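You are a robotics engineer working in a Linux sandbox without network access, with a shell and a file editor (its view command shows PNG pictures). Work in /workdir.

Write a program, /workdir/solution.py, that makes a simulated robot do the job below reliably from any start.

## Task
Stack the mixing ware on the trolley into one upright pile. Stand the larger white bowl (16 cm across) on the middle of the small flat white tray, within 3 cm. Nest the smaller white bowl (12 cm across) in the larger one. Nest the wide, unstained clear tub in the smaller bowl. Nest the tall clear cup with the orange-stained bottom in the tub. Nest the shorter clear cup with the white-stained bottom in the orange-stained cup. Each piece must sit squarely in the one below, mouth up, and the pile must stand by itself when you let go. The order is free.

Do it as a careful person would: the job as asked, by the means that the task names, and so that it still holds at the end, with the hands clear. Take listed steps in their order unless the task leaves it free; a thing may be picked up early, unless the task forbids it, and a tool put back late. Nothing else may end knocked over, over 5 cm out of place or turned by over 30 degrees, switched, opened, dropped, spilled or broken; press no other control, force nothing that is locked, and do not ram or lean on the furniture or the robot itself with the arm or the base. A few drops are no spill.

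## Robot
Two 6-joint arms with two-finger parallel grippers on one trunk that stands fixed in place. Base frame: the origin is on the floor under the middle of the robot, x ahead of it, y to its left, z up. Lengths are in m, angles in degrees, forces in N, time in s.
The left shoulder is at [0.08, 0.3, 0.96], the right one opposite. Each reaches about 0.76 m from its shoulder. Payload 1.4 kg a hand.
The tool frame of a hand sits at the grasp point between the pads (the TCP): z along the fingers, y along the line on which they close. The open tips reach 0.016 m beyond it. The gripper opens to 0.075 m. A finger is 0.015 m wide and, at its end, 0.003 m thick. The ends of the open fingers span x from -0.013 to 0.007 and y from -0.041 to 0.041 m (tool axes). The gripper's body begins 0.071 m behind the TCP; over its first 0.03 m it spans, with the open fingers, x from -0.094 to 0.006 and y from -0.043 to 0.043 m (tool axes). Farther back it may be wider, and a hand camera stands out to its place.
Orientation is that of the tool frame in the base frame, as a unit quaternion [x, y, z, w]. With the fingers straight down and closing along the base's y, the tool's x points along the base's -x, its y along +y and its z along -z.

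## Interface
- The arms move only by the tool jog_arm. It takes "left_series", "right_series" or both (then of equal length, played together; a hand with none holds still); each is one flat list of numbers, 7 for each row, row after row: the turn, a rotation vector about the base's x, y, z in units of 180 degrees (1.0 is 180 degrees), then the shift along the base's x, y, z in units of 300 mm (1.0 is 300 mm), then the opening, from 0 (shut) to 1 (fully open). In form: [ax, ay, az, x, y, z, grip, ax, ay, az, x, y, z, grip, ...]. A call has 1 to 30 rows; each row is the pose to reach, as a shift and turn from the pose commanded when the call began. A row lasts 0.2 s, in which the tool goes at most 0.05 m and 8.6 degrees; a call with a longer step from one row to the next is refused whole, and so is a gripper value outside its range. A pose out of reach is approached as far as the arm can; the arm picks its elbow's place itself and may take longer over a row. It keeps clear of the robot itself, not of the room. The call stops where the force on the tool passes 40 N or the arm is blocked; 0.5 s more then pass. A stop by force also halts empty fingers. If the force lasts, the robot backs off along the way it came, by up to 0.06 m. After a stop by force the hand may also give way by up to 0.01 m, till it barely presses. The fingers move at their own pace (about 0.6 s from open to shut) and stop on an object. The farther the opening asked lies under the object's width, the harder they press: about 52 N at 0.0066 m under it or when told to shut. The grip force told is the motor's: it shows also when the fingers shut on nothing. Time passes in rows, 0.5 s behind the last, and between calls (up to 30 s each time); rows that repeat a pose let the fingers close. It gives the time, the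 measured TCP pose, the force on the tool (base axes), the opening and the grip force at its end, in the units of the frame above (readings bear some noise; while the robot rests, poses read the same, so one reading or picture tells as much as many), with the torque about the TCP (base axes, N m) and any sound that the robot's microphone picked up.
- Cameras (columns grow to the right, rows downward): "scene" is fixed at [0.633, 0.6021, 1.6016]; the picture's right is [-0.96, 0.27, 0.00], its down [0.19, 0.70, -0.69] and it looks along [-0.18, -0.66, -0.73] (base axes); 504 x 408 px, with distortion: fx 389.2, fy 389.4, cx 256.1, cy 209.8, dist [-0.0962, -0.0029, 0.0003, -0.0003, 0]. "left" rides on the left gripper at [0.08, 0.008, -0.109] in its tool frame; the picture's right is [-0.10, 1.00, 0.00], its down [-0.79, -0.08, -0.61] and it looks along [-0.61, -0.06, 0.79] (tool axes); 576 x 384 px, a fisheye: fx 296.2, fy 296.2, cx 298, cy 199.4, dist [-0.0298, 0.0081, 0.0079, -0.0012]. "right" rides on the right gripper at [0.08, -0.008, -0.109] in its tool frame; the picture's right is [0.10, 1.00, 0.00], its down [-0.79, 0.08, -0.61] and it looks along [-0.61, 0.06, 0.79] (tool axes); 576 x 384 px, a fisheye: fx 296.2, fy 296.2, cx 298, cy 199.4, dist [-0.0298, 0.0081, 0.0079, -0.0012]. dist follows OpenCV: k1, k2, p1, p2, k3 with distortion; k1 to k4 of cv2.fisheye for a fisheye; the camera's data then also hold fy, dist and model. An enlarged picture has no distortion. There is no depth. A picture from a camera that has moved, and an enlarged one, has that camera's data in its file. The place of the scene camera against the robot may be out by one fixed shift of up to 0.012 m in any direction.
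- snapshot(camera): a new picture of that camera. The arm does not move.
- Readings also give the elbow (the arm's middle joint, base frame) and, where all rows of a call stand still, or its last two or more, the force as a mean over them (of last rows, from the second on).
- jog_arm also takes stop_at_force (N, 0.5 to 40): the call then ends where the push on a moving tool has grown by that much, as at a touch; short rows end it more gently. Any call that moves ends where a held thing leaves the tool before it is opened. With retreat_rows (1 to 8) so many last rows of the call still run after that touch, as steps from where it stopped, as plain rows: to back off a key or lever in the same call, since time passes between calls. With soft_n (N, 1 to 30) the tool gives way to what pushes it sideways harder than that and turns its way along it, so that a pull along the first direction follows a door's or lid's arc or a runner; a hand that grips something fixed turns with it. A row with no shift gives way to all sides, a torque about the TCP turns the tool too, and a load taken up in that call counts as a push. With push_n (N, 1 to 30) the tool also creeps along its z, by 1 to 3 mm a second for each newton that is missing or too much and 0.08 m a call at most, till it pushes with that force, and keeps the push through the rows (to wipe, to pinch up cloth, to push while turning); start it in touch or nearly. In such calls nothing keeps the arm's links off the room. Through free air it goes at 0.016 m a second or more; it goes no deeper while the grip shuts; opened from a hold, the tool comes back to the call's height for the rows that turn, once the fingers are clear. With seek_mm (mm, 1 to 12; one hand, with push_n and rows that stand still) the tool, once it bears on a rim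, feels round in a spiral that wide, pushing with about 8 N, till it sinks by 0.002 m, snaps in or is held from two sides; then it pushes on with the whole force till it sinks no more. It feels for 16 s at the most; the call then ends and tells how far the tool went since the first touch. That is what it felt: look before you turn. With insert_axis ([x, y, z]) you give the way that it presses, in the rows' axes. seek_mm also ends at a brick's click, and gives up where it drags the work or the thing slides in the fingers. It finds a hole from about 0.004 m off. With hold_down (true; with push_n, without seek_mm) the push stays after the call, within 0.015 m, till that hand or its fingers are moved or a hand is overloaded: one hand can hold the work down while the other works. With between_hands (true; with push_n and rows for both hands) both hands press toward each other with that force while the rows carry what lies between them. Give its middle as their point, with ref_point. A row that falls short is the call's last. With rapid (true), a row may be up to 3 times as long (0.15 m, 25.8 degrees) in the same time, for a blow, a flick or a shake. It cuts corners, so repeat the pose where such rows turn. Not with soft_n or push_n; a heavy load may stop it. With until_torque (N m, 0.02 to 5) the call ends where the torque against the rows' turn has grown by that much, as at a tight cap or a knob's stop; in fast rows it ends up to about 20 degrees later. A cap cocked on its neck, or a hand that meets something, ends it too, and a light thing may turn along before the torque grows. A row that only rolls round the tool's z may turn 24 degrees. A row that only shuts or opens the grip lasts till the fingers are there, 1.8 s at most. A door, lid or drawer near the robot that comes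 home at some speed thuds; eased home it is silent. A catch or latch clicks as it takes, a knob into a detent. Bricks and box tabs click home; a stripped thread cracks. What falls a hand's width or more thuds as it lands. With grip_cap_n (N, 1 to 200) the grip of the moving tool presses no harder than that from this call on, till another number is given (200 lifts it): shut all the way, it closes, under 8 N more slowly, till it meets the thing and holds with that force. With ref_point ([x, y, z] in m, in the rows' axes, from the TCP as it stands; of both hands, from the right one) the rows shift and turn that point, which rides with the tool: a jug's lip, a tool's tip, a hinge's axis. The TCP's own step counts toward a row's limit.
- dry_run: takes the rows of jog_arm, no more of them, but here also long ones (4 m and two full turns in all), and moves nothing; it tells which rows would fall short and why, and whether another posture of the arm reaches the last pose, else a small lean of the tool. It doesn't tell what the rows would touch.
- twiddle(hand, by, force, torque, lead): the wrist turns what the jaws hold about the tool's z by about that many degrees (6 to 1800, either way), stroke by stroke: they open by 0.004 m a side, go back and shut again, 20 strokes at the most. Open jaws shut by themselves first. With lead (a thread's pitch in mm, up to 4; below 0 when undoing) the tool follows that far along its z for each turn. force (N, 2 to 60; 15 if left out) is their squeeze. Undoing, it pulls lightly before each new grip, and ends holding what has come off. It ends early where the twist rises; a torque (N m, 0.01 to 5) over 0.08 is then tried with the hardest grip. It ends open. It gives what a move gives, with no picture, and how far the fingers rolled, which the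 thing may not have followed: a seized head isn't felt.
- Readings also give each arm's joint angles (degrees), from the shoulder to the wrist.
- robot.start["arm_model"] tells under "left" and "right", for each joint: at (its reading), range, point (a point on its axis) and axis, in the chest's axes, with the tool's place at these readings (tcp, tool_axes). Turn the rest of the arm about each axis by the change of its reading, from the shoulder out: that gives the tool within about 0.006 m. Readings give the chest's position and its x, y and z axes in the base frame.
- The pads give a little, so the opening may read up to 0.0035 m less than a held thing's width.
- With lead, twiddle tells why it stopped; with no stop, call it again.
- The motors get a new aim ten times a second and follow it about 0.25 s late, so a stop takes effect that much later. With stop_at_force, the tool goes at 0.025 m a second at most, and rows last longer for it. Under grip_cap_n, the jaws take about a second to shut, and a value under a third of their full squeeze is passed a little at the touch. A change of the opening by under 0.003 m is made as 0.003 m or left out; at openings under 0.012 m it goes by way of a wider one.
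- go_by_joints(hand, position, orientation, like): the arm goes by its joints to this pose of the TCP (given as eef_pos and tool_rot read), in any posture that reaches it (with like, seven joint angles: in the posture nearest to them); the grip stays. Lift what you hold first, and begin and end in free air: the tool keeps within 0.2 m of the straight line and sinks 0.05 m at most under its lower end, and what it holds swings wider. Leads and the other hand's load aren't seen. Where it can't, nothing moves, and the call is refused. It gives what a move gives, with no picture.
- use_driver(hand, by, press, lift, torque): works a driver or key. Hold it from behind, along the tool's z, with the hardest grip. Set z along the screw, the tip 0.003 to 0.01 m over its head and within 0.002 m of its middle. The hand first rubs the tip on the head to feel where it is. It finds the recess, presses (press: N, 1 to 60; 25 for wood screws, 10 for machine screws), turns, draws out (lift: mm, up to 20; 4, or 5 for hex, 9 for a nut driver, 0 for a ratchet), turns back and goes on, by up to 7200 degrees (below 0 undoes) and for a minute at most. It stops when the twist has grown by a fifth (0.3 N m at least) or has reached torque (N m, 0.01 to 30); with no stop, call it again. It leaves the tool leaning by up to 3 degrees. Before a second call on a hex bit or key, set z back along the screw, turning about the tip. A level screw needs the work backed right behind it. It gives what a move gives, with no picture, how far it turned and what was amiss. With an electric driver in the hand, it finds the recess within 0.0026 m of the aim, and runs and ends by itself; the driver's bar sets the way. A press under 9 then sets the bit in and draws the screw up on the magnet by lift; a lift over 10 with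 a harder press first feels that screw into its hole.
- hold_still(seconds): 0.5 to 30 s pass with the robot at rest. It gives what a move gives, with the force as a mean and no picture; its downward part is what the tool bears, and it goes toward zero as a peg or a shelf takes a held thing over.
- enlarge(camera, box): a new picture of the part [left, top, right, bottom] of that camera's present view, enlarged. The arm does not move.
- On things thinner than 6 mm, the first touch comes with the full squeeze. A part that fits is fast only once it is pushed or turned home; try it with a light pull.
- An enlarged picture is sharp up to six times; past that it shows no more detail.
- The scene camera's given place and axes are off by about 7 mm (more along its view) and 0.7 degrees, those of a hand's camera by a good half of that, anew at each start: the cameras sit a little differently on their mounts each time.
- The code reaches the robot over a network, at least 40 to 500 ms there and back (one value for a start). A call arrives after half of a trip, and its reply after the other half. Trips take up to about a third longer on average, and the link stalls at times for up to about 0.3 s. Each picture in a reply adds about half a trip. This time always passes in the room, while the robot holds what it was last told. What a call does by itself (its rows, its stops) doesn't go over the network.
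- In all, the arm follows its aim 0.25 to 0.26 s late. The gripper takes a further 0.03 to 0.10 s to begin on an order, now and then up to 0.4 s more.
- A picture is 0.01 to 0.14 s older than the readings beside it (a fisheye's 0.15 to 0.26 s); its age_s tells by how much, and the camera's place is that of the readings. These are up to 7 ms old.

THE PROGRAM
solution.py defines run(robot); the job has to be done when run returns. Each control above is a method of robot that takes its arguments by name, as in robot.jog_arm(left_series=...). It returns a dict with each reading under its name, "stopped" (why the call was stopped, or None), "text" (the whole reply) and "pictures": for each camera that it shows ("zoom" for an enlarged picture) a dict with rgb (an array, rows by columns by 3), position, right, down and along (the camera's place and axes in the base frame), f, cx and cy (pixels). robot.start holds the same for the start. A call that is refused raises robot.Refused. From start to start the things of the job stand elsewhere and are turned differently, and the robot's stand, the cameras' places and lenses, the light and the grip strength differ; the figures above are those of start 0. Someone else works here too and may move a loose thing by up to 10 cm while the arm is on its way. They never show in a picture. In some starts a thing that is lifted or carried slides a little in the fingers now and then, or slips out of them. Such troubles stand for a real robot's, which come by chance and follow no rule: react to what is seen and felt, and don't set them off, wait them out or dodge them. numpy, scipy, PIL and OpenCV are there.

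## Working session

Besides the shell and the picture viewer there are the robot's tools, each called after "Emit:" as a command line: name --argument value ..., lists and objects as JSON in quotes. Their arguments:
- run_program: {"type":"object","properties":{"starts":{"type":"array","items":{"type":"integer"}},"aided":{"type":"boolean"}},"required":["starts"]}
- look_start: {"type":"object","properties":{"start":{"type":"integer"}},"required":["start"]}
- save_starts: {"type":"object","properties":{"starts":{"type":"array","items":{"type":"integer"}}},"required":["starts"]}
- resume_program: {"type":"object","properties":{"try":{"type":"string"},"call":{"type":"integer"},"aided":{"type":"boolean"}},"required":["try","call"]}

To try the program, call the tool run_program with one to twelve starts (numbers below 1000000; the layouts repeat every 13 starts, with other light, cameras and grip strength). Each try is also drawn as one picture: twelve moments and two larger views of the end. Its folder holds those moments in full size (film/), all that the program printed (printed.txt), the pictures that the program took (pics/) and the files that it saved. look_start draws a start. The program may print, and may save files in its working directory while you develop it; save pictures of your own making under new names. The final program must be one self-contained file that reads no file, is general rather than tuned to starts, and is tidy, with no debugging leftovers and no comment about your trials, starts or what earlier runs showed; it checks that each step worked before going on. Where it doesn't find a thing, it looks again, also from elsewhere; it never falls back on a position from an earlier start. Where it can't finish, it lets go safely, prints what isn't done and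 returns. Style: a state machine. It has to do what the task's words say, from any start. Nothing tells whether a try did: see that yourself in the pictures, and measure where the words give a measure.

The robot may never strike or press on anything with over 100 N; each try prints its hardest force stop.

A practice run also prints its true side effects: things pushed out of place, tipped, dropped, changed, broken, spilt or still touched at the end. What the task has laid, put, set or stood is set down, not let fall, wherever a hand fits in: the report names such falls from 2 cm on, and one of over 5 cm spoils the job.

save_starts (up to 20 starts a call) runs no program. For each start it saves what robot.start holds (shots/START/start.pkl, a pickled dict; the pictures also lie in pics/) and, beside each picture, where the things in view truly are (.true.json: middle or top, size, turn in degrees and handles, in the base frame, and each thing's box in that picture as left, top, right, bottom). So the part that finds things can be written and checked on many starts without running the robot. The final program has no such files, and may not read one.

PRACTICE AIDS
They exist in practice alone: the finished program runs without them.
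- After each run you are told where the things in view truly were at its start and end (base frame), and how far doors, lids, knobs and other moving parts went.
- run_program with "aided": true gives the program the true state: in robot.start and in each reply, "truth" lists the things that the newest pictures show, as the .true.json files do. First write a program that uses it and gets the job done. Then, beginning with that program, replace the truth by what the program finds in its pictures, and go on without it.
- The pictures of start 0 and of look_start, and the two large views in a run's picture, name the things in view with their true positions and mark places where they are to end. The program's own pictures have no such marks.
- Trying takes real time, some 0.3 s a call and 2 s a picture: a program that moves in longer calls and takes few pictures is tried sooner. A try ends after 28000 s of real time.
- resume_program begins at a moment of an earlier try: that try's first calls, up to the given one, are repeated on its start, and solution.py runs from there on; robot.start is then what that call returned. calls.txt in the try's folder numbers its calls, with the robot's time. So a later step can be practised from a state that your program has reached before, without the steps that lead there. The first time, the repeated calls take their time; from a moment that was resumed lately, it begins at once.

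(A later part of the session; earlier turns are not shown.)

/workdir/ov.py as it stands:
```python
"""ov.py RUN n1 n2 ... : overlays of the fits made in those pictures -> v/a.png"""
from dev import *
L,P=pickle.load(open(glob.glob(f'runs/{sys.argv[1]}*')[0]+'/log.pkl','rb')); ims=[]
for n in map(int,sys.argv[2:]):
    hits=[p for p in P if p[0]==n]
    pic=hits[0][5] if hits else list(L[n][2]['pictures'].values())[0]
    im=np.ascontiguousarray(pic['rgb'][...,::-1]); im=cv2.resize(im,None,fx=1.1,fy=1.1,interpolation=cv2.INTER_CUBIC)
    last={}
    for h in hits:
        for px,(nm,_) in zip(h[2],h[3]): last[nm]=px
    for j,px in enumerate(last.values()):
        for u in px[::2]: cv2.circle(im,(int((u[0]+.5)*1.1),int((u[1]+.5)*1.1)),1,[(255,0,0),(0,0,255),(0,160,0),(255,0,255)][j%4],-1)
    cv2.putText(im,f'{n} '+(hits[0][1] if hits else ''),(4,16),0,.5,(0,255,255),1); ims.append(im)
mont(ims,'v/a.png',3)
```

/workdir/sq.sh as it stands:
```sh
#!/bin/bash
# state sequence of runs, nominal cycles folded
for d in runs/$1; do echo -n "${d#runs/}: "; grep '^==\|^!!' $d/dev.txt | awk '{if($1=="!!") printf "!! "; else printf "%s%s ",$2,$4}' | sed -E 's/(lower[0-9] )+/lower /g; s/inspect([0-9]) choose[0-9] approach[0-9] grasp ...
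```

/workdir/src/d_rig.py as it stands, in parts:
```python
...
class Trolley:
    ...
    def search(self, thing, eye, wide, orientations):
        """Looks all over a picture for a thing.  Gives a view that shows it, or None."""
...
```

Emit:
run_program --starts '[42,46,39,40,41,43,44,45,47,48]' --aided true

```text
start 42: the program ran to its end; ended at 175 s after 268 calls; force stops 0; side effects: none; picture: runs/012_start42/film.png
truly, at the start (base frame, m): mixing bowl middle [0.71, 0.0, 0.826], turned 90.0 degrees; mixing tray middle [0.416, -0.005, 0.806], turned 164.0 degrees; weighing dish middle [0.428, 0.178, 0.823], turned 100.0 degrees; clear tub middle [0.52, -0.18, 0.85], turned 90.0 degrees; mixing cup middle [0.66, -0.16, 0.87], turned 90.0 degrees; mixing cup middle [0.702, 0.236, 0.855], turned -94.0 degrees; flat brush middle [0.417, -0.376, 0.805], turned 94.0 degrees; flat brush middle [0.461, 0.336, 0.912], turned -96.0 degrees; paint tube middle [0.548, -0.284, 0.812], turned 173.0 degrees; flat brush middle [0.472, 0.338, 0.896], turned -95.0 degrees; paint tube middle [0.55, -0.364, 0.812], turned -171.0 degrees; round brush middle [0.482, 0.331, 0.906], turned -94.0 degrees; brush tin middle [0.484, 0.353, 0.862], turned 90.0 degrees; flat brush middle [0.493, 0.336, 0.898], turned -93.0 degrees; flat brush middle [0.504, 0.335, 0.905], turned -92.0 degrees; paint tube middle [0.582, -0.442, 0.812], turned -173.0 degrees
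truly, at the end (base frame, m): mixing bowl middle [0.419, 0.005, 0.838], turned 108.0 degrees; mixing tray middle [0.416, -0.005, 0.806], turned 164.0 degrees; weighing dish middle [0.409, 0.032, 0.849], turned 115.0 degrees; clear tub middle [0.52, -0.18, 0.85], turned 90.0 degrees; mixing cup middle [0.66, -0.16, 0.87], turned 90.0 degrees; mixing cup middle [0.702, 0.236, 0.855], turned -94.0 degrees; flat brush middle [0.461, 0.336, 0.912], turned -96.0 degrees; flat brush middle [0.472, 0.338, 0.896], turned -95.0 degrees; round brush middle [0.482, 0.331, 0.906], turned -94.0 degrees; flat brush middle [0.493, 0.336, 0.898], turned -93.0 degrees; flat brush middle [0.504, 0.335, 0.905], turned -92.0 degrees; brush tin middle [0.484, 0.353, 0.862], turned 90.0 degrees; flat brush middle [0.417, -0.376, 0.805], turned 94.0 degrees; paint tube middle [0.548, -0.284, 0.812], turned 173.0 degrees; paint tube middle [0.55, -0.364, 0.812], turned -171.0 degrees
SB carry 0 injected slip
SB carry 1 injected slip
look_around 1
SB approach 1 the smaller bowl is not where it was
SB choose 1 no hand can take the smaller bowl
SB choose 1 no hand can take the smaller bowl
look_around 1
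SB choose 1 no hand can take the smaller bowl
SB choose 1 no hand can take the smaller bowl
look_around 1
SB choose 1 no hand can take the smaller bowl
Stopped: no hand can take the smaller bowl.
Not done: the smaller bowl does not sit in its place on the larger bowl.
Not done: the clear tub does not sit in its place on the smaller bowl.
Not done: the orange-stained cup does not sit in its place on the clear tub.
Not done: the white-stained cup does not sit in its place on the orange-stained cup.

start 46: the program ran to its end; ended at 268 s after 329 calls; force stops 0; side effects: none; picture: runs/012_start46/film.png
truly, at the start (base frame, m): mixing bowl middle [0.734, 0.033, 0.826], turned -85.0 degrees; mixing tray middle [0.494, 0.016, 0.806], turned -163.0 degrees; weighing dish middle [0.52, 0.2, 0.823], turned 90.0 degrees; clear tub middle [0.52, -0.18, 0.85], turned 90.0 degrees; mixing cup middle [0.66, -0.16, 0.87], turned 90.0 degrees; mixing cup middle [0.705, 0.218, 0.855], turned -113.0 degrees; flat brush middle [0.417, -0.376, 0.805], turned 94.0 degrees; flat brush middle [0.461, 0.336, 0.912], turned -96.0 degrees; paint tube middle [0.548, -0.284, 0.812], turned 173.0 degrees; flat brush middle [0.472, 0.338, 0.896], turned -95.0 degrees; paint tube middle [0.55, -0.364, 0.812], turned -171.0 degrees; round brush middle [0.482, 0.331, 0.906], turned -94.0 degrees; brush tin middle [0.484, 0.353, 0.862], turned 90.0 degrees; flat brush middle [0.493, 0.336, 0.898], turned -93.0 degrees; flat brush middle [0.504, 0.335, 0.905], turned -92.0 degrees; paint tube middle [0.582, -0.442, 0.812], turned -173.0 degrees
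truly, at the end (base frame, m): mixing bowl middle [0.567, 0.172, 0.826], turned -41.0 degrees; mixing tray middle [0.495, 0.014, 0.806], turned -164.0 degrees; weighing dish middle [0.557, 0.172, 0.827], turned 104.0 degrees; clear tub middle [0.52, -0.18, 0.85], turned 90.0 degrees; mixing cup middle [0.66, -0.16, 0.87], turned 90.0 degrees; mixing cup middle [0.705, 0.218, 0.855], turned -113.0 degrees; flat brush middle [0.461, 0.336, 0.911], turned -96.0 degrees; flat brush middle [0.472, 0.338, 0.896], turned -95.0 degrees; round brush middle [0.482, 0.331, 0.906], turned -94.0 degrees; flat brush middle [0.493, 0.337, 0.898], turned -93.0 degrees; flat brush middle [0.504, 0.336, 0.905], turned -92.0 degrees; brush tin middle [0.484, 0.353, 0.862], turned 90.0 degrees; flat brush middle [0.417, -0.376, 0.805], turned 94.0 degrees; paint tube middle [0.548, -0.284, 0.812], turned 173.0 degrees; paint tube middle [0.55, -0.364, 0.812], turned -171.0 degrees
SB approach 1 the smaller bowl is not where it was
SB choose 1 no hand can take the smaller bowl
SB lower 1 injected slip
SB grasp 1 the smaller bowl is not in the fingers
follow_pile 1
follow_pile 1
look_around 0
SB approach 0 the larger bowl is not where it was
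Stopped: the larger bowl is not where it was.
Not done: the larger bowl does not sit in its place on the tray.
Not done: the smaller bowl does not sit in its place on the larger bowl.
Not done: the clear tub does not sit in its place on the smaller bowl.
Not done: the orange-stained cup does not sit in its place on the clear tub.
Not done: the white-stained cup does not sit in its place on the orange-stained cup.

start 39: the program ran to its end; ended at 175 s after 203 calls; force stops 0; side effects: none; picture: runs/012_start39/film.png
truly, at the start (base frame, m): mixing bowl middle [0.728, 0.017, 0.826], turned -8.0 degrees; mixing tray middle [0.458, 0.014, 0.806], turned -168.0 degrees; weighing dish middle [0.484, 0.186, 0.823], turned 174.0 degrees; clear tub middle [0.52, -0.18, 0.85], turned 90.0 degrees; mixing cup middle [0.66, -0.16, 0.87], turned 90.0 degrees; mixing cup middle [0.632, 0.289, 0.855], turned 163.0 degrees; flat brush middle [0.417, -0.376, 0.805], turned 94.0 degrees; flat brush middle [0.461, 0.336, 0.912], turned -96.0 degrees; paint tube middle [0.548, -0.284, 0.812], turned 173.0 degrees; paint tube middle [0.55, -0.364, 0.812], turned -171.0 degrees; round brush middle [0.482, 0.331, 0.906], turned -94.0 degrees; brush tin middle [0.484, 0.353, 0.862], turned 90.0 degrees; flat brush middle [0.493, 0.336, 0.898], turned -93.0 degrees; flat brush middle [0.504, 0.335, 0.905], turned -92.0 degrees; paint tube middle [0.582, -0.442, 0.812], turned -173.0 degrees; paint tube middle [0.604, -0.52, 0.812], turned 151.0 degrees
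truly, at the end (base frame, m): mixing bowl middle [0.456, 0.014, 0.838], turned -7.0 degrees; mixing tray middle [0.458, 0.014, 0.806], turned -168.0 degrees; weighing dish middle [0.456, 0.014, 0.839], turned 144.0 degrees; clear tub middle [0.456, 0.014, 0.889], turned 138.0 degrees; mixing cup middle [0.458, 0.015, 0.912], turned 113.0 degrees; mixing cup middle [0.458, 0.015, 0.917], turned 113.0 degrees; flat brush middle [0.461, 0.336, 0.912], turned -96.0 degrees; flat brush middle [0.472, 0.338, 0.896], turned -95.0 degrees; round brush middle [0.482, 0.331, 0.906], turned -94.0 degrees; flat brush middle [0.493, 0.336, 0.898], turned -93.0 degrees; flat brush middle [0.504, 0.335, 0.905], turned -92.0 degrees; flat brush middle [0.417, -0.376, 0.805], turned 94.0 degrees; brush tin middle [0.484, 0.353, 0.862], turned 90.0 degrees; paint tube middle [0.548, -0.284, 0.812], turned 173.0 degrees; paint tube middle [0.55, -0.364, 0.812], turned -171.0 degrees
Done: the pile stands 0.2 cm from the middle of the tray.

start 40: the program ran to its end; ended at 185 s after 216 calls; force stops 0; side effects: none; picture: runs/012_start40/film.png
truly, at the start (base frame, m): mixing bowl middle [0.67, 0.038, 0.826], turned 84.0 degrees; mixing tray middle [0.48, 0.0, 0.806], turned 90.0 degrees; weighing dish middle [0.47, 0.2, 0.823], turned 90.0 degrees; clear tub middle [0.47, -0.18, 0.85], turned 90.0 degrees; mixing cup middle [0.629, -0.13, 0.87], turned -31.0 degrees; mixing cup middle [0.685, 0.205, 0.855], turned -35.0 degrees; flat brush middle [0.367, -0.376, 0.805], turned 94.0 degrees; flat brush middle [0.411, 0.336, 0.912], turned -96.0 degrees; round brush middle [0.432, 0.331, 0.906], turned -94.0 degrees; flat brush middle [0.422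, 0.338, 0.896], turned -95.0 degrees; paint tube middle [0.498, -0.284, 0.812], turned 173.0 degrees; flat brush middle [0.443, 0.336, 0.898], turned -93.0 degrees; flat brush middle [0.454, 0.335, 0.905], turned -92.0 degrees; paint tube middle [0.5, -0.364, 0.812], turned -171.0 degrees; brush tin middle [0.434, 0.353, 0.862], turned 90.0 degrees; paint tube middle [0.532, -0.442, 0.812], turned -173.0 degrees
truly, at the end (base frame, m): mixing bowl middle [0.48, -0.001, 0.838], turned 74.0 degrees; mixing tray middle [0.48, 0.0, 0.806], turned 90.0 degrees; weighing dish middle [0.481, -0.003, 0.839], turned 75.0 degrees; clear tub middle [0.48, -0.003, 0.889], turned 108.0 degrees; mixing cup middle [0.48, -0.004, 0.912], turned -23.0 degrees; mixing cup middle [0.48, -0.004, 0.917], turned -23.0 degrees; flat brush middle [0.411, 0.336, 0.912], turned -96.0 degrees; round brush middle [0.432, 0.331, 0.906], turned -94.0 degrees; flat brush middle [0.422, 0.338, 0.896], turned -95.0 degrees; flat brush middle [0.443, 0.336, 0.898], turned -93.0 degrees; flat brush middle [0.454, 0.335, 0.905], turned -92.0 degrees; brush tin middle [0.434, 0.353, 0.862], turned 90.0 degrees; flat brush middle [0.367, -0.376, 0.805], turned 94.0 degrees; paint tube middle [0.498, -0.284, 0.812], turned 173.0 degrees; paint tube middle [0.5, -0.364, 0.812], turned -171.0 degrees; paint tube middle [0.532, -0.442, 0.812], turned -173.0 degrees
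SB approach 4 the white-stained cup is not where it was
Done: the pile stands 0.1 cm from the middle of the tray.

start 41: the program ran to its end; ended at 260 s after 217 calls; force stops 0; side effects: none; picture: runs/012_start41/film.png
truly, at the start (base frame, m): mixing bowl middle [0.637, 0.012, 0.826], turned 19.0 degrees; mixing tray middle [0.373, 0.027, 0.806], turned 167.0 degrees; weighing dish middle [0.547, 0.23, 0.823], turned -112.0 degrees; clear tub middle [0.426, -0.173, 0.85], turned -173.0 degrees; mixing cup middle [0.56, -0.16, 0.87], turned 90.0 degrees; mixing cup middle [0.7, 0.197, 0.855], turned -122.0 degrees; paint tube middle [0.448, -0.284, 0.812], turned 173.0 degrees; flat brush middle [0.404, 0.335, 0.904], turned -92.0 degrees; paint tube middle [0.45, -0.364, 0.812], turned -171.0 degrees; flat brush middle [0.393, 0.336, 0.898], turned -93.0 degrees; round brush middle [0.382, 0.331, 0.905], turned -94.0 degrees; brush tin middle [0.384, 0.353, 0.862], turned 90.0 degrees; flat brush middle [0.372, 0.338, 0.896], turned -95.0 degrees; flat brush middle [0.317, -0.376, 0.805], turned 94.0 degrees; flat brush middle [0.361, 0.336, 0.912], turned -96.0 degrees; paint tube middle [0.482, -0.442, 0.812], turned -173.0 degrees
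truly, at the end (base frame, m): mixing bowl middle [0.371, 0.024, 0.838], turned 29.0 degrees; mixing tray middle [0.373, 0.027, 0.806], turned 167.0 degrees; weighing dish middle [0.369, 0.024, 0.839], turned -134.0 degrees; clear tub middle [0.369, 0.024, 0.889], turned -123.0 degrees; mixing cup middle [0.371, 0.023, 0.912], turned 125.0 degrees; mixing cup middle [0.371, 0.023, 0.917], turned -127.0 degrees; flat brush middle [0.361, 0.336, 0.912], turned -96.0 degrees; round brush middle [0.382, 0.331, 0.905], turned -94.0 degrees; flat brush middle [0.372, 0.338, 0.896], turned -95.0 degrees; flat brush middle [0.404, 0.335, 0.904], turned -92.0 degrees; flat brush middle [0.393, 0.336, 0.898], turned -93.0 degrees; brush tin middle [0.384, 0.353, 0.862], turned 90.0 degrees; flat brush middle [0.317, -0.376, 0.805], turned 94.0 degrees; paint tube middle [0.448, -0.284, 0.812], turned 173.0 degrees; paint tube middle [0.45, -0.364, 0.812], turned -171.0 degrees; paint tube middle [0.482, -0.442, 0.812], turned -173.0 degrees
SB approach 1 the smaller bowl is not where it was
Done: the pile stands 0.4 cm from the middle of the tray.

start 43: the program ran to its end; ended at 198 s after 207 calls; force stops 0; side effects: none; picture: runs/012_start43/film.png
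truly, at the start (base frame, m): mixing bowl middle [0.633, 0.056, 0.826], turned 162.0 degrees; mixing tray middle [0.36, 0.069, 0.806], turned -162.0 degrees; weighing dish middle [0.42, 0.25, 0.823], turned 90.0 degrees; clear tub middle [0.42, -0.13, 0.85], turned 90.0 degrees; mixing cup middle [0.56, -0.11, 0.87], turned 90.0 degrees; mixing cup middle [0.649, 0.309, 0.855], turned -129.0 degrees; paint tube middle [0.45, -0.314, 0.812], turned -171.0 degrees; paint tube middle [0.448, -0.234, 0.812], turned 173.0 degrees; flat brush middle [0.317, -0.326, 0.805], turned 94.0 degrees; flat brush middle [0.404, 0.385, 0.905], turned -92.0 degrees; flat brush middle [0.393, 0.386, 0.898], turned -93.0 degrees; paint tube middle [0.482, -0.392, 0.812], turned -173.0 degrees; round brush middle [0.382, 0.381, 0.906], turned -94.0 degrees; brush tin middle [0.384, 0.403, 0.862], turned 90.0 degrees; flat brush middle [0.361, 0.386, 0.912], turned -96.0 degrees; paint tube middle [0.504, -0.47, 0.812], turned 151.0 degrees
truly, at the end (base frame, m): mixing bowl middle [0.36, 0.068, 0.838], turned 161.0 degrees; mixing tray middle [0.36, 0.069, 0.806], turned -162.0 degrees; weighing dish middle [0.362, 0.068, 0.839], turned 74.0 degrees; clear tub middle [0.362, 0.068, 0.889], turned 90.0 degrees; mixing cup middle [0.361, 0.069, 0.912], turned 127.0 degrees; mixing cup middle [0.361, 0.069, 0.917], turned -125.0 degrees; flat brush middle [0.361, 0.386, 0.912], turned -96.0 degrees; round brush middle [0.382, 0.381, 0.906], turned -94.0 degrees; flat brush middle [0.372, 0.388, 0.896], turned -95.0 degrees; flat brush middle [0.404, 0.385, 0.905], turned -92.0 degrees; flat brush middle [0.393, 0.386, 0.898], turned -93.0 degrees; brush tin middle [0.384, 0.403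, 0.862], turned 90.0 degrees; flat brush middle [0.317, -0.326, 0.805], turned 94.0 degrees; paint tube middle [0.45, -0.314, 0.812], turned -171.0 degrees; paint tube middle [0.448, -0.234, 0.812], turned 173.0 degrees; paint tube middle [0.482, -0.392, 0.812], turned -173.0 degrees
Done: the pile stands 0.1 cm from the middle of the tray.

start 44: the program ran to its end; ended at 212 s after 195 calls; force stops 0; side effects: none; picture: runs/012_start44/film.png
truly, at the start (base frame, m): mixing bowl middle [0.628, 0.028, 0.826], turned -94.0 degrees; mixing tray middle [0.345, -0.015, 0.806], turned -173.0 degrees; weighing dish middle [0.382, 0.156, 0.823], turned 83.0 degrees; clear tub middle [0.42, -0.18, 0.85], turned 90.0 degrees; mixing cup middle [0.582, -0.136, 0.87], turned -99.0 degrees; mixing cup middle [0.687, 0.174, 0.855], turned 7.0 degrees; paint tube middle [0.448, -0.284, 0.812], turned 173.0 degrees; flat brush middle [0.404, 0.335, 0.905], turned -92.0 degrees; paint tube middle [0.45, -0.364, 0.812], turned -171.0 degrees; flat brush middle [0.393, 0.336, 0.898], turned -93.0 degrees; round brush middle [0.382, 0.331, 0.906], turned -94.0 degrees; brush tin middle [0.384, 0.353, 0.862], turned 90.0 degrees; flat brush middle [0.372, 0.338, 0.896], turned -95.0 degrees; flat brush middle [0.317, -0.376, 0.805], turned 94.0 degrees; flat brush middle [0.361, 0.336, 0.912], turned -96.0 degrees; paint tube middle [0.482, -0.442, 0.812], turned -173.0 degrees
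truly, at the end (base frame, m): mixing bowl middle [0.345, -0.014, 0.838], turned -93.0 degrees; mixing tray middle [0.345, -0.015, 0.806], turned -173.0 degrees; weighing dish middle [0.347, -0.017, 0.839], turned 90.0 degrees; clear tub middle [0.347, -0.017, 0.889], turned 121.0 degrees; mixing cup middle [0.347, -0.019, 0.912], turned -98.0 degrees; mixing cup middle [0.347, -0.019, 0.917], turned -26.0 degrees; flat brush middle [0.361, 0.336, 0.912], turned -96.0 degrees; round brush middle [0.382, 0.331, 0.906], turned -94.0 degrees; flat brush middle [0.372, 0.338, 0.896], turned -95.0 degrees; flat brush middle [0.404, 0.335, 0.905], turned -92.0 degrees; flat brush middle [0.393, 0.336, 0.898], turned -93.0 degrees; brush tin middle [0.384, 0.353, 0.862], turned 90.0 degrees; flat brush middle [0.317, -0.376, 0.805], turned 94.0 degrees; paint tube middle [0.448, -0.284, 0.812], turned 173.0 degrees; paint tube middle [0.45, -0.364, 0.812], turned -171.0 degrees; paint tube middle [0.482, -0.442, 0.812], turned -173.0 degrees
Done: the pile stands 0.0 cm from the middle of the tray.

start 45: the program ran to its end; ended at 187 s after 203 calls; force stops 0; side effects: none; picture: runs/012_start45/film.png
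truly, at the start (base frame, m): mixing bowl middle [0.721, 0.092, 0.826], turned 124.0 degrees; mixing tray middle [0.463, 0.095, 0.806], turned -2.0 degrees; weighing dish middle [0.47, 0.25, 0.823], turned 90.0 degrees; clear tub middle [0.47, -0.13, 0.85], turned 90.0 degrees; mixing cup middle [0.61, -0.11, 0.87], turned 90.0 degrees; mixing cup middle [0.726, 0.266, 0.855], turned -168.0 degrees; flat brush middle [0.367, -0.326, 0.805], turned 94.0 degrees; paint tube middle [0.5, -0.314, 0.812], turned -171.0 degrees; flat brush middle [0.411, 0.386, 0.912], turned -96.0 degrees; paint tube middle [0.498, -0.234, 0.812], turned 173.0 degrees; flat brush middle [0.422, 0.388, 0.896], turned -95.0 degrees; round brush middle [0.432, 0.381, 0.906], turned -94.0 degrees; flat brush middle [0.443, 0.386, 0.898], turned -93.0 degrees; brush tin middle [0.434, 0.403, 0.862], turned 90.0 degrees; flat brush middle [0.454, 0.385, 0.905], turned -92.0 degrees; paint tube middle [0.532, -0.392, 0.812], turned -173.0 degrees
truly, at the end (base frame, m): mixing bowl middle [0.463, 0.094, 0.838], turned 138.0 degrees; mixing tray middle [0.463, 0.095, 0.806], turned -2.0 degrees; weighing dish middle [0.465, 0.093, 0.839], turned 94.0 degrees; clear tub middle [0.464, 0.092, 0.889], turned 90.0 degrees; mixing cup middle [0.466, 0.092, 0.912], turned 120.0 degrees; mixing cup middle [0.466, 0.092, 0.917], turned -168.0 degrees; flat brush middle [0.411, 0.386, 0.912], turned -96.0 degrees; round brush middle [0.432, 0.381, 0.906], turned -94.0 degrees; flat brush middle [0.422, 0.388, 0.896], turned -95.0 degrees; flat brush middle [0.443, 0.386, 0.898], turned -93.0 degrees; flat brush middle [0.454, 0.385, 0.905], turned -92.0 degrees; flat brush middle [0.367, -0.326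, 0.805], turned 94.0 degrees; brush tin middle [0.434, 0.403, 0.862], turned 90.0 degrees; paint tube middle [0.5, -0.314, 0.812], turned -171.0 degrees; paint tube middle [0.498, -0.234, 0.812], turned 173.0 degrees; paint tube middle [0.532, -0.392, 0.812], turned -173.0 degrees
Done: the pile stands 0.2 cm from the middle of the tray.

start 47: the program ran to its end; ended at 230 s after 195 calls; force stops 0; side effects: none; picture: runs/012_start47/film.png
truly, at the start (base frame, m): mixing bowl middle [0.705, 0.023, 0.826], turned 173.0 degrees; mixing tray middle [0.411, -0.023, 0.806], turned -177.0 degrees; weighing dish middle [0.476, 0.181, 0.823], turned -9.0 degrees; clear tub middle [0.52, -0.18, 0.85], turned 90.0 degrees; mixing cup middle [0.66, -0.16, 0.87], turned 90.0 degrees; mixing cup middle [0.676, 0.209, 0.855], turned -119.0 degrees; flat brush middle [0.417, -0.376, 0.805], turned 94.0 degrees; flat brush middle [0.461, 0.336, 0.912], turned -96.0 degrees; paint tube middle [0.548, -0.284, 0.812], turned 173.0 degrees; flat brush middle [0.472, 0.338, 0.896], turned -95.0 degrees; paint tube middle [0.55, -0.364, 0.812], turned -171.0 degrees; round brush middle [0.482, 0.331, 0.906], turned -94.0 degrees; brush tin middle [0.484, 0.353, 0.862], turned 90.0 degrees; flat brush middle [0.493, 0.336, 0.898], turned -93.0 degrees; flat brush middle [0.504, 0.335, 0.905], turned -92.0 degrees; paint tube middle [0.582, -0.442, 0.812], turned -173.0 degrees
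truly, at the end (base frame, m): mixing bowl middle [0.41, -0.023, 0.838], turned 173.0 degrees; mixing tray middle [0.411, -0.023, 0.806], turned -177.0 degrees; weighing dish middle [0.412, -0.023, 0.839], turned -7.0 degrees; clear tub middle [0.412, -0.023, 0.889], turned 90.0 degrees; mixing cup middle [0.413, -0.02, 0.912], turned 92.0 degrees; mixing cup middle [0.413, -0.02, 0.917], turned -124.0 degrees; flat brush middle [0.461, 0.336, 0.912], turned -96.0 degrees; flat brush middle [0.472, 0.338, 0.896], turned -95.0 degrees; round brush middle [0.482, 0.331, 0.906], turned -94.0 degrees; flat brush middle [0.493, 0.336, 0.898], turned -93.0 degrees; flat brush middle [0.504, 0.335, 0.905], turned -92.0 degrees; brush tin middle [0.484, 0.353, 0.862], turned 90.0 degrees; flat brush middle [0.417, -0.376, 0.805], turned 94.0 degrees; paint tube middle [0.548, -0.284, 0.812], turned 173.0 degrees; paint tube middle [0.55, -0.364, 0.812], turned -171.0 degrees
Done: the pile stands 0.3 cm from the middle of the tray.

start 48: the program ran to its end; ended at 184 s after 204 calls; force stops 0; side effects: none; picture: runs/012_start48/film.png
truly, at the start (base frame, m): mixing bowl middle [0.684, 0.07, 0.826], turned -86.0 degrees; mixing tray middle [0.444, 0.074, 0.806], turned -92.0 degrees; weighing dish middle [0.47, 0.25, 0.823], turned 90.0 degrees; clear tub middle [0.47, -0.13, 0.85], turned 90.0 degrees; mixing cup middle [0.614, -0.077, 0.87], turned 88.0 degrees; mixing cup middle [0.637, 0.26, 0.855], turned -59.0 degrees; flat brush middle [0.367, -0.326, 0.805], turned 94.0 degrees; paint tube middle [0.5, -0.314, 0.812], turned -171.0 degrees; flat brush middle [0.412, 0.387, 0.91], turned -94.0 degrees; paint tube middle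 [0.498, -0.234, 0.812], turned 173.0 degrees; flat brush middle [0.423, 0.388, 0.896], turned -95.0 degrees; round brush middle [0.433, 0.381, 0.906], turned -94.0 degrees; flat brush middle [0.444, 0.386, 0.898], turned -93.0 degrees; brush tin middle [0.434, 0.403, 0.862], turned 91.0 degrees; flat brush middle [0.455, 0.385, 0.905], turned -91.0 degrees; paint tube middle [0.532, -0.392, 0.812], turned -173.0 degrees
truly, at the end (base frame, m): mixing bowl middle [0.444, 0.074, 0.838], turned -86.0 degrees; mixing tray middle [0.444, 0.074, 0.806], turned -92.0 degrees; weighing dish middle [0.445, 0.074, 0.839], turned 75.0 degrees; clear tub middle [0.445, 0.074, 0.889], turned 90.0 degrees; mixing cup middle [0.448, 0.073, 0.912], turned 98.0 degrees; mixing cup middle [0.448, 0.073, 0.917], turned -82.0 degrees; flat brush middle [0.412, 0.387, 0.91], turned -94.0 degrees; round brush middle [0.433, 0.381, 0.906], turned -94.0 degrees; flat brush middle [0.423, 0.388, 0.896], turned -95.0 degrees; flat brush middle [0.444, 0.386, 0.898], turned -93.0 degrees; flat brush middle [0.455, 0.385, 0.905], turned -91.0 degrees; flat brush middle [0.367, -0.326, 0.805], turned 94.0 degrees; brush tin middle [0.434, 0.403, 0.862], turned 91.0 degrees; paint tube middle [0.5, -0.314, 0.812], turned -171.0 degrees; paint tube middle [0.498, -0.234, 0.812], turned 173.0 degrees; paint tube middle [0.532, -0.392, 0.812], turned -173.0 degrees
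Done: the pile stands 0.2 cm from the middle of the tray.
```

```bash
cd /workdir; ./sq.sh '012_start4[26]'; n=$(grep -n "SETBACK approach level 1" runs/012_start46/dev.txt | head -1 | cut -d: -f1); sed -n "$((n-3)),$((n+125))p" runs/012_start46/dev.txt | grep -v "^      \(tray\|tall\|short\|tin\|tub\)\|fit \(tall\|short\|tin\|tub\|tray\) in\|fit cam/tool in hand .*tray" | cut -c1-220 | sed 's/  */ /g; s/ F \[[^]]*\]//; s/fit \(dish\|bowl\) in \([a-zA-Z]*\) \[[^]]*\] \[[^]]*\]/\2/; s/ err \[[^]]*\]//' | head -90
```

```text
012_start42:  inspect0 choose0 approach0 grasp0 lift0 carry0 !! recover0 withdraw0 verify0 . inspect1 choose1 approach1 grasp1 lift1 carry1 !! recover1 withdraw1 verify1 inspect1 look_around1 choose1 approach1 !! recover1 withdraw1 inspect1 choose1 !! recover1 withdraw1 inspect1 choose1 !! recover1 withdraw1 inspect1 look_around1 choose1 !! recover1 withdraw1 inspect1 choose1 !! recover1 withdraw1 inspect1 look_around1 choose1 !!
012_start46:  . inspect1 choose1 approach1 !! recover1 withdraw1 inspect1 choose1 !! recover1 withdraw1 inspect1 choose1 approach1 grasp1 lift1 carry1 align1 lower !! recover1 withdraw1 verify1 inspect1 choose1 approach1 grasp1 !! recover1 withdraw1 inspect1 choose1 approach1 grasp1 lift1 carry1 align1 follow_pile1 put_back1 withdraw1 verify1 inspect1 choose1 approach1 grasp1 lift1 carry1 align1 follow_pile1 put_back1 withdraw1 v
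 #54 t54.1 jog l rows 11 [455.4 174.3 884.1] lag [-6.4 2.6 -0.8] 0.6 w 0.0360 0 
 #55 fit cam/tool in hand [-4. 0.3 -1.5] [-0. -0. 0.] dish 0.06/1.0 | dish [522.9 200.4 822.5] lean 0.0 (true [575. 179. 823.] tilt 0)
!! SETBACK approach level 1 Setback('the smaller bowl is not where it was')
== recover level 1
== withdraw level 1
 #56 t57.4 jog l rows 10 [ 258.8 296.8 1105.9] lag [ 1.1 -3.2 -3.2] 0.4 w 0.0360 0 
== inspect level 1
 #58 scene bowl 0.87/1.0 | bowl [498.7 16.1 836.5] lean 0.1 (true [495. 16. 838.] tilt 0)
 #59 scene dish 0.09/1.0 | dish [533.3 194.4 815.3] lean 0.4 (true [575. 179. 823.] tilt 0)
 #59 scene dish 0.78/0.6 | dish [562.3 181.4 795.2] lean 1.3 (true [575. 179. 823.] tilt 0)
 bowl [499.3 16.2 837.5] lean 0.1 (true [495. 16. 838.] tilt 0)
 dish [562.3 181.4 795.2] lean 1.3 (true [575. 179. 823.] tilt 0)
 setbacks ['the smaller bowl is not where it was']
== choose level 1
!! SETBACK choose level 1 Setback('no hand can take the smaller bowl')
== recover level 1
== withdraw level 1
== inspect level 1
 #64 scene bowl 0.88/1.0 | bowl [498.7 16.1 836.5] lean 0.1 (true [495. 16. 838.] tilt 0)
 #65 scene dish 0.63/1.0 | dish [565. 183.1 797.4] lean 2.5 (true [575. 179. 823.] tilt 0)
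 #65 scene dish 0.91/1.0 | dish [578. 180. 822.5] lean 0.1 (true [575. 179. 823.] tilt 0)
 bowl [499.3 16.2 837.5] lean 0.1 (true [495. 16. 838.] tilt 0)
 dish [577.9 180. 822.5] lean 0.0 (true [575. 179. 823.] tilt 0)
 setbacks ['the smaller bowl is not where it was', 'no hand can take the smaller bowl']
== choose level 1
 arm left at [520. 176. 842.6] z [ 22. 26. -94.] x [ 6. -97. -25.]
== approach level 1
 #70 t67.7 jog l rows 22 [507.1 179.1 885.2] lag [-2.8 1.6 1.5] 0.8 w 0.0360 0 
 #71 fit cam/tool in hand [-4. -3.7 4.1] [-0.2 -0.8 0.5] dish 0.91/1.0 short 0.55/0.9 tin 0.36/1.0 | 
 #71 fit cam/tool in hand [-0. -0.1 0. ] [-0. -0. 0.] dish 0.91/1.0 | dish [577.9 180. 822.5] lean 0.0 (true [575. 179. 823.] tilt 0)
 #72 t69.2 jog l rows 2 [512.3 174. 880.8] lag [1.8 2.8 6.4] 1.0 w 0.0360 0 
 #73 t70.2 jog l rows 2 [507.2 172.9 874.8] lag [1.3 3. 5.2] 0.9 w 0.0360 0 
== grasp level 1
 #74 t71.6 jog l rows 4 [515.5 170.8 845.1] lag [2.1 0.5 4.5] 1.1 w 0.0360 0 
 #75 fit cam/tool in hand [-1.7 -0.6 0.6] [ 0.1 -0.1 -0.2] bowl 0.20/0.1 dish 0.86/1.0 short 0.53/0.9 tin 0.27/0.6 | 
 #75 fit cam/tool in hand [ 0. 0.1 -0.2] [-0.1 0.1 0. ] dish 0.85/1.0 | dish [577.9 180. 822.5] lean 0.0 (true [575. 179. 823.] tilt 0)
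 #76 t73.0 jog l rows 2 [514.7 170.5 842.5] lag [ 1.8 -0.5 5.3] 1.2 w 0.0360 0 
 #77 t74.3 jog l rows 2 [520.5 169.9 846.5] lag [ 7.6 -1.1 9.3] 2.3 w 0.0034 51 
== lift level 1
 #78 t75.7 jog l rows 4 [507.8 175.2 854.7] lag [ -5.1 4.2 -12.5] 1.6 w 0.0035 51 
 #79 t77.2 jog l rows 4 [517.1 169.8 873.2] lag [ -8.5 4.1 -15.8] 3.0 w 0.0034 50 
 #80 hand dish 0.74/1.0 | dish [575.9 178.1 847.5] lean 5.3 (true [573. 178. 846.] tilt 5)
 #81 fit cam/tool in scene [-0.3 -0.3 0.7] [-0.1 0.1 -0.1] dish 0.89/0.9 | dish [576.3 178.4 846.9] lean 5.3 (true [573. 178. 846.] tilt 5)
== carry level 1
 #82 t80.8 jog l rows 10 [439.4 38.3 920.7] lag [ -3.4 3.8 -11. ] 2.4 w 0.0034 51 
== align level 1
 #83 hand dish 0.72/1.0 | dish [494.9 20.4 897.1] lean 2.5 (true [492. 19. 895.] tilt 3)
 #85 fit cam/tool in handZ [ 0.4 -0.1 -2. ] [ 0.3 -0.1 -0.1] tray 0.58/0.6 bowl 0.61/0.9 | 
 #84 fit cam/tool in scene [ 0.6 -1.3 1.8] [-0.1 -0.3 0.2] dish 0.86/0.9 dish 0.70/1.0 | dish [496.4 19.5 895.6] lean 2.7 (true [492. 19. 895.] tilt 3)
 #86 t82.7 jog l rows 2 [440. 35.7 920.7] lag [ -4.7 4.1 -11.4] 2.6 w 0.0034 51 
== lower level 1
 #87 hand dish 0.68/1.0 | dish [498. 16.6 897.9] lean 0.3 (true [493. 17. 898.] tilt 0)
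 #88 fit cam/tool in scene [0. 0.4 0.2] [-0.1 -0.1 0. ] dish 0.85/0.9 dish 0.76/1.0 | dish [497.7 16.7 897.5] lean 0.4 (true [493. 17. 898.] tilt 0)
## INJECT (1, 'lower', 0.3)
 #90 t84.5 jog l rows 2 [440.7 35.7 902.6] lag [-4.8 4.3 -5.8] 1.7 w 0.0034 51 
 #91 t85.8 jog l rows 2 [442.7 34.9 903.2] lag [-2.8 3.5 -5.2] 1.2 w 0.0124 0 
 #92 t86.8 jog l rows 2 [443.7 33.3 903.6] lag [-1.8 1.9 -4.8] 0.8 w 0.0000 35 
!! SETBACK lower level 1 Setback('injected slip')
== recover level 1
 #93 t88.0 jog l rows 2 [443.9 33.6 903.6] lag [-1.6 2.2 -4.8] 0.7 w 0.0170 0 
== withdraw level 1
 #94 t89.9 jog l rows 6 [432.6 39.6 947.9] lag [-1.4 2.8 -8.9] 1.1 w 0.0170 0 
 #95 t94.0 jog l rows 16 [ 250.3 296.8 1107.2] lag [-3. 0.8 -4.2] 0.2 w 0.0170 0 
== verify level 1
 #97 scene dish 0.97/1.0 | dish [496.4 16.8 839.5] lean 0.3 (true [492. 16. 839.] tilt 0)
== inspect level 1
 #98 scene bowl 0.85/0.8 | bowl [498.5 16.2 836.4] lean 0.1 (true [495. 16. 838.] tilt 0)
 #99 scene dish 0.97/1.0 | dish [496.9 17. 840.3] lean 0.3 (true [492. 16. 839.] tilt 0)
 bowl [499.2 16.3 837.5] lean 0.1 (true [495. 16. 838.] tilt 0)
 dish [496.9 17. 840.3] lean 0.3 (true [492. 16. 839.] tilt 0)
 setbacks ['the smaller bowl is not where it was', 'no hand can take the smaller bowl', 'injected slip']
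== choose level 1
 arm left at [448.4 49.1 860.2] z [ 2. -40. -92.] x [ 54. 77. -33.]
== approach level 1
 #104 t101.0 jog l rows 16 [438.5 58.5 903. ] lag [-1.3 1.3 1.2] 0.6 w 0.0200 0 
 #105 fit cam/tool in hand [ 0.2 0. -0.6] [-0.2 0.1 0.1] dish 0.94/1.0 | dish [496.9 17. 840.3] lean 0.3 (true [492. 16. 839.] tilt 0)
 #106 t102.6 jog l rows 3 [440.8 47.2 897.7] lag [1.7 1.8 4.8] 0.6 w 0.0200 0 
 #107 t103.6 jog l rows 2 [439.4 45.8 894.1] lag [3.3 0.9 4.8] 0.8 w 0.0200 0 
== grasp level 1
 #108 t105.1 jog l rows 4 [446.8 39.5 883.9] lag [ 6.4 -2.4 24.8] 2.8 w 0.0200 0 
 #109 fit cam/tool in hand [ 0. -0. -0.3] [0. 0.1 0. ] dish 0.92/1.0 | dish [496.9 17. 840.3] lean 0.3 (true [500. 12. 839.] tilt 0)
 #110 t106.7 jog l rows 3 [460. 30.2 882.7] lag [12.1 -9.8 41.8] 5.6 w 0.0200 0 
 #111 t107.8 jog l rows 2 [460.5 30.7 882.8] lag [ 13.1 -11.8 41.4] 6.0 w 0.0199 0 
 #112 t108.9 jog l rows 2 [460.5 30.5 882.8] lag [ 13.5 -12.8 41. ] 6.2 w 0.0199 0 
 #113 t109.9 jog l rows 2 [460.7 31. 882.8] lag [ 13.8 -12.8 40.9] 6.4 w 0.0199 0 
 #114 t110.9 jog l rows 2 [460.9 31. 882.8] lag [ 14.2 -12.8 40.8] 6.5 w 0.0199 0 
 #115 t112.2 jog l rows 2 [460.4 31.1 880.1] lag [ 13.7 -12.7 38.1] 6.2 w 0.0000 40 
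!! SETBACK grasp level 1 Setback('the smaller bowl is not in the fingers')
== recover level 1
 #116 t113.4 jog l rows 2 [449.1 37.8 855. ] lag [ 2.4 -6. 13. ] 2.0 w 0.0170 0 
```

```bash
cd /workdir; cat > t_x.py <<'E'
import re,glob,collections,numpy as np
S=collections.defaultdict(list)
for run in sorted(glob.glob('runs/008*')+glob.glob('runs/007*')+glob.glob('runs/012*')):
    if run.endswith(('t42','t46')): continue
    for l in open(run+'/dev.txt'):
        m=re.match(r'== (\w+) level (\d)',l)
        if m: st=m.group(1)
        m=re.search(r'#(\d+) .* lag \[(.*?)\] .* F \[(.*?)\]',l)
        if m: S[st].append((*map(float,m.group(2).split()),np.linalg.norm(list(map(float,m.group(3).split(',')))),run[-2:]+'#'+m.group(1)))
for k,v in S.items():
    a=np.array([x[:4] for x in v]); n=np.linalg.norm(a[:,:3],axis=1)
    print(k,len(v),'norm p95 %.1f max %.1f (%s)'%(np.percentile(n,95),n.max(),v[n.argmax()][4]),'z %.1f..%.1f (%s)'%(a[:,2].min(),a[:,2].max(),v[a[:,2].argmax()][4]),'F max %.0f'%a[:,3].max())
E
python3 t_x.py; grep "#11[02] .*jog" runs/012_start46/dev.txt | cut -c1-130; grep -n "^      dish" runs/012_start42/dev.txt | tail -6 | cut -c1-140
```

```text
wake 44 norm p95 3.9 max 4.6 (30#1) z -0.8..2.6 (t4#1) F max 5
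approach 342 norm p95 10.6 max 14.3 (29#22) z -14.3..10.9 (t7#22) F max 15
grasp 483 norm p95 10.3 max 14.7 (28#180) z -14.1..11.5 (11#124) F max 15
lift 163 norm p95 21.8 max 26.3 (47#28) z -25.1..4.7 (t6#195) F max 13
carry 110 norm p95 12.3 max 14.7 (11#31) z -13.1..4.8 (43#138) F max 12
align 263 norm p95 11.8 max 14.6 (26#73) z -13.7..5.5 (26#113) F max 13
lower 363 norm p95 7.6 max 12.6 (t8#170) z -8.9..11.9 (t8#170) F max 11
release 112 norm p95 7.6 max 13.2 (t8#171) z -7.9..12.3 (t8#171) F max 7
withdraw 228 norm p95 8.9 max 10.7 (40#86) z -10.4..4.4 (23#168) F max 13
put_back 3 norm p95 4.8 max 4.8 (11#137) z 4.1..4.2 (11#135) F max 8
twist 11 norm p95 9.4 max 10.9 (11#230) z -10.8..3.0 (11#218) F max 9
look_around 8 norm p95 3.8 max 4.2 (11#371) z -2.0..3.1 (11#371) F max 11
   #110 t106.7 jog l rows 3 [460.   30.2 882.7] lag [12.1 -9.8 41.8] 5.6 F [-5.0, 3.3, 12.1] w 0.0200 0 
   #112 t108.9 jog l rows 2 [460.5  30.5 882.8] lag [ 13.5 -12.8  41. ] 6.2 F [-3.4, 2.9, 11.5] w 0.0199 0 
284:      dish [912.3 489.8 823.6] lean 20.4 (true [409.  32. 849.] tilt 28 err [503.3 457.8 -25.4])
335:      dish [909.9 487.7 824. ] lean 20.4 (true [409.  32. 849.] tilt 28 err [500.9 455.7 -25. ])
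398:      dish [844.8 232.7 796.2] lean 0.5 (true [409.  32. 849.] tilt 28 err [435.8 200.7 -52.8])
443:      dish [ 854.  -417.3  830.7] lean 23.4 (true [409.  32. 849.] tilt 28 err [ 445.  -449.3  -18.3])
500:      dish [ 859.3 -417.1  840.2] lean 29.2 (true [409.  32. 849.] tilt 28 err [ 450.3 -449.1   -8.8])
513:      dish [ 859.3 -417.1  840.2] lean 29.2 (true [409.  32. 849.] tilt 28 err [ 450.3 -449.1   -8.8])
```

```bash
cd /workdir; grep "fit dish" runs/012_start42/dev.txt | awk '{print}' | sed 's/  */ /g; s/fit dish in \([a-zA-Z]*\) \[[^]]*\] \[[^]]*\]/\1/; s/(true.*//' | awk '{split($4,a,"/"); if (a[1]>0.55) print}' | tail -n +8 | head -24
```

```text
 #134 handZ dish 0.80/1.0 | dish [395.7 74.4 910.6] lean 0.6 
 #159 handZ dish 0.76/1.0 | dish [912.3 489.8 823.6] lean 20.4 
 #183 handZ dish 0.79/1.0 | dish [909.9 487.7 824. ] lean 20.4 
 #203 handZ dish 0.62/0.4 | dish [446. 106.3 813.4] lean 22.9 
 #218 handZ dish 0.68/1.0 | dish [844.8 232.7 796.2] lean 0.5 
 #236 handZ dish 0.92/1.0 | dish [ 854. -417.3 830.7] lean 23.4 
```

```bash
cd /workdir; python3 ov.py 012_start42 134 159 203 218 236 115
```

```text
(no output)
```

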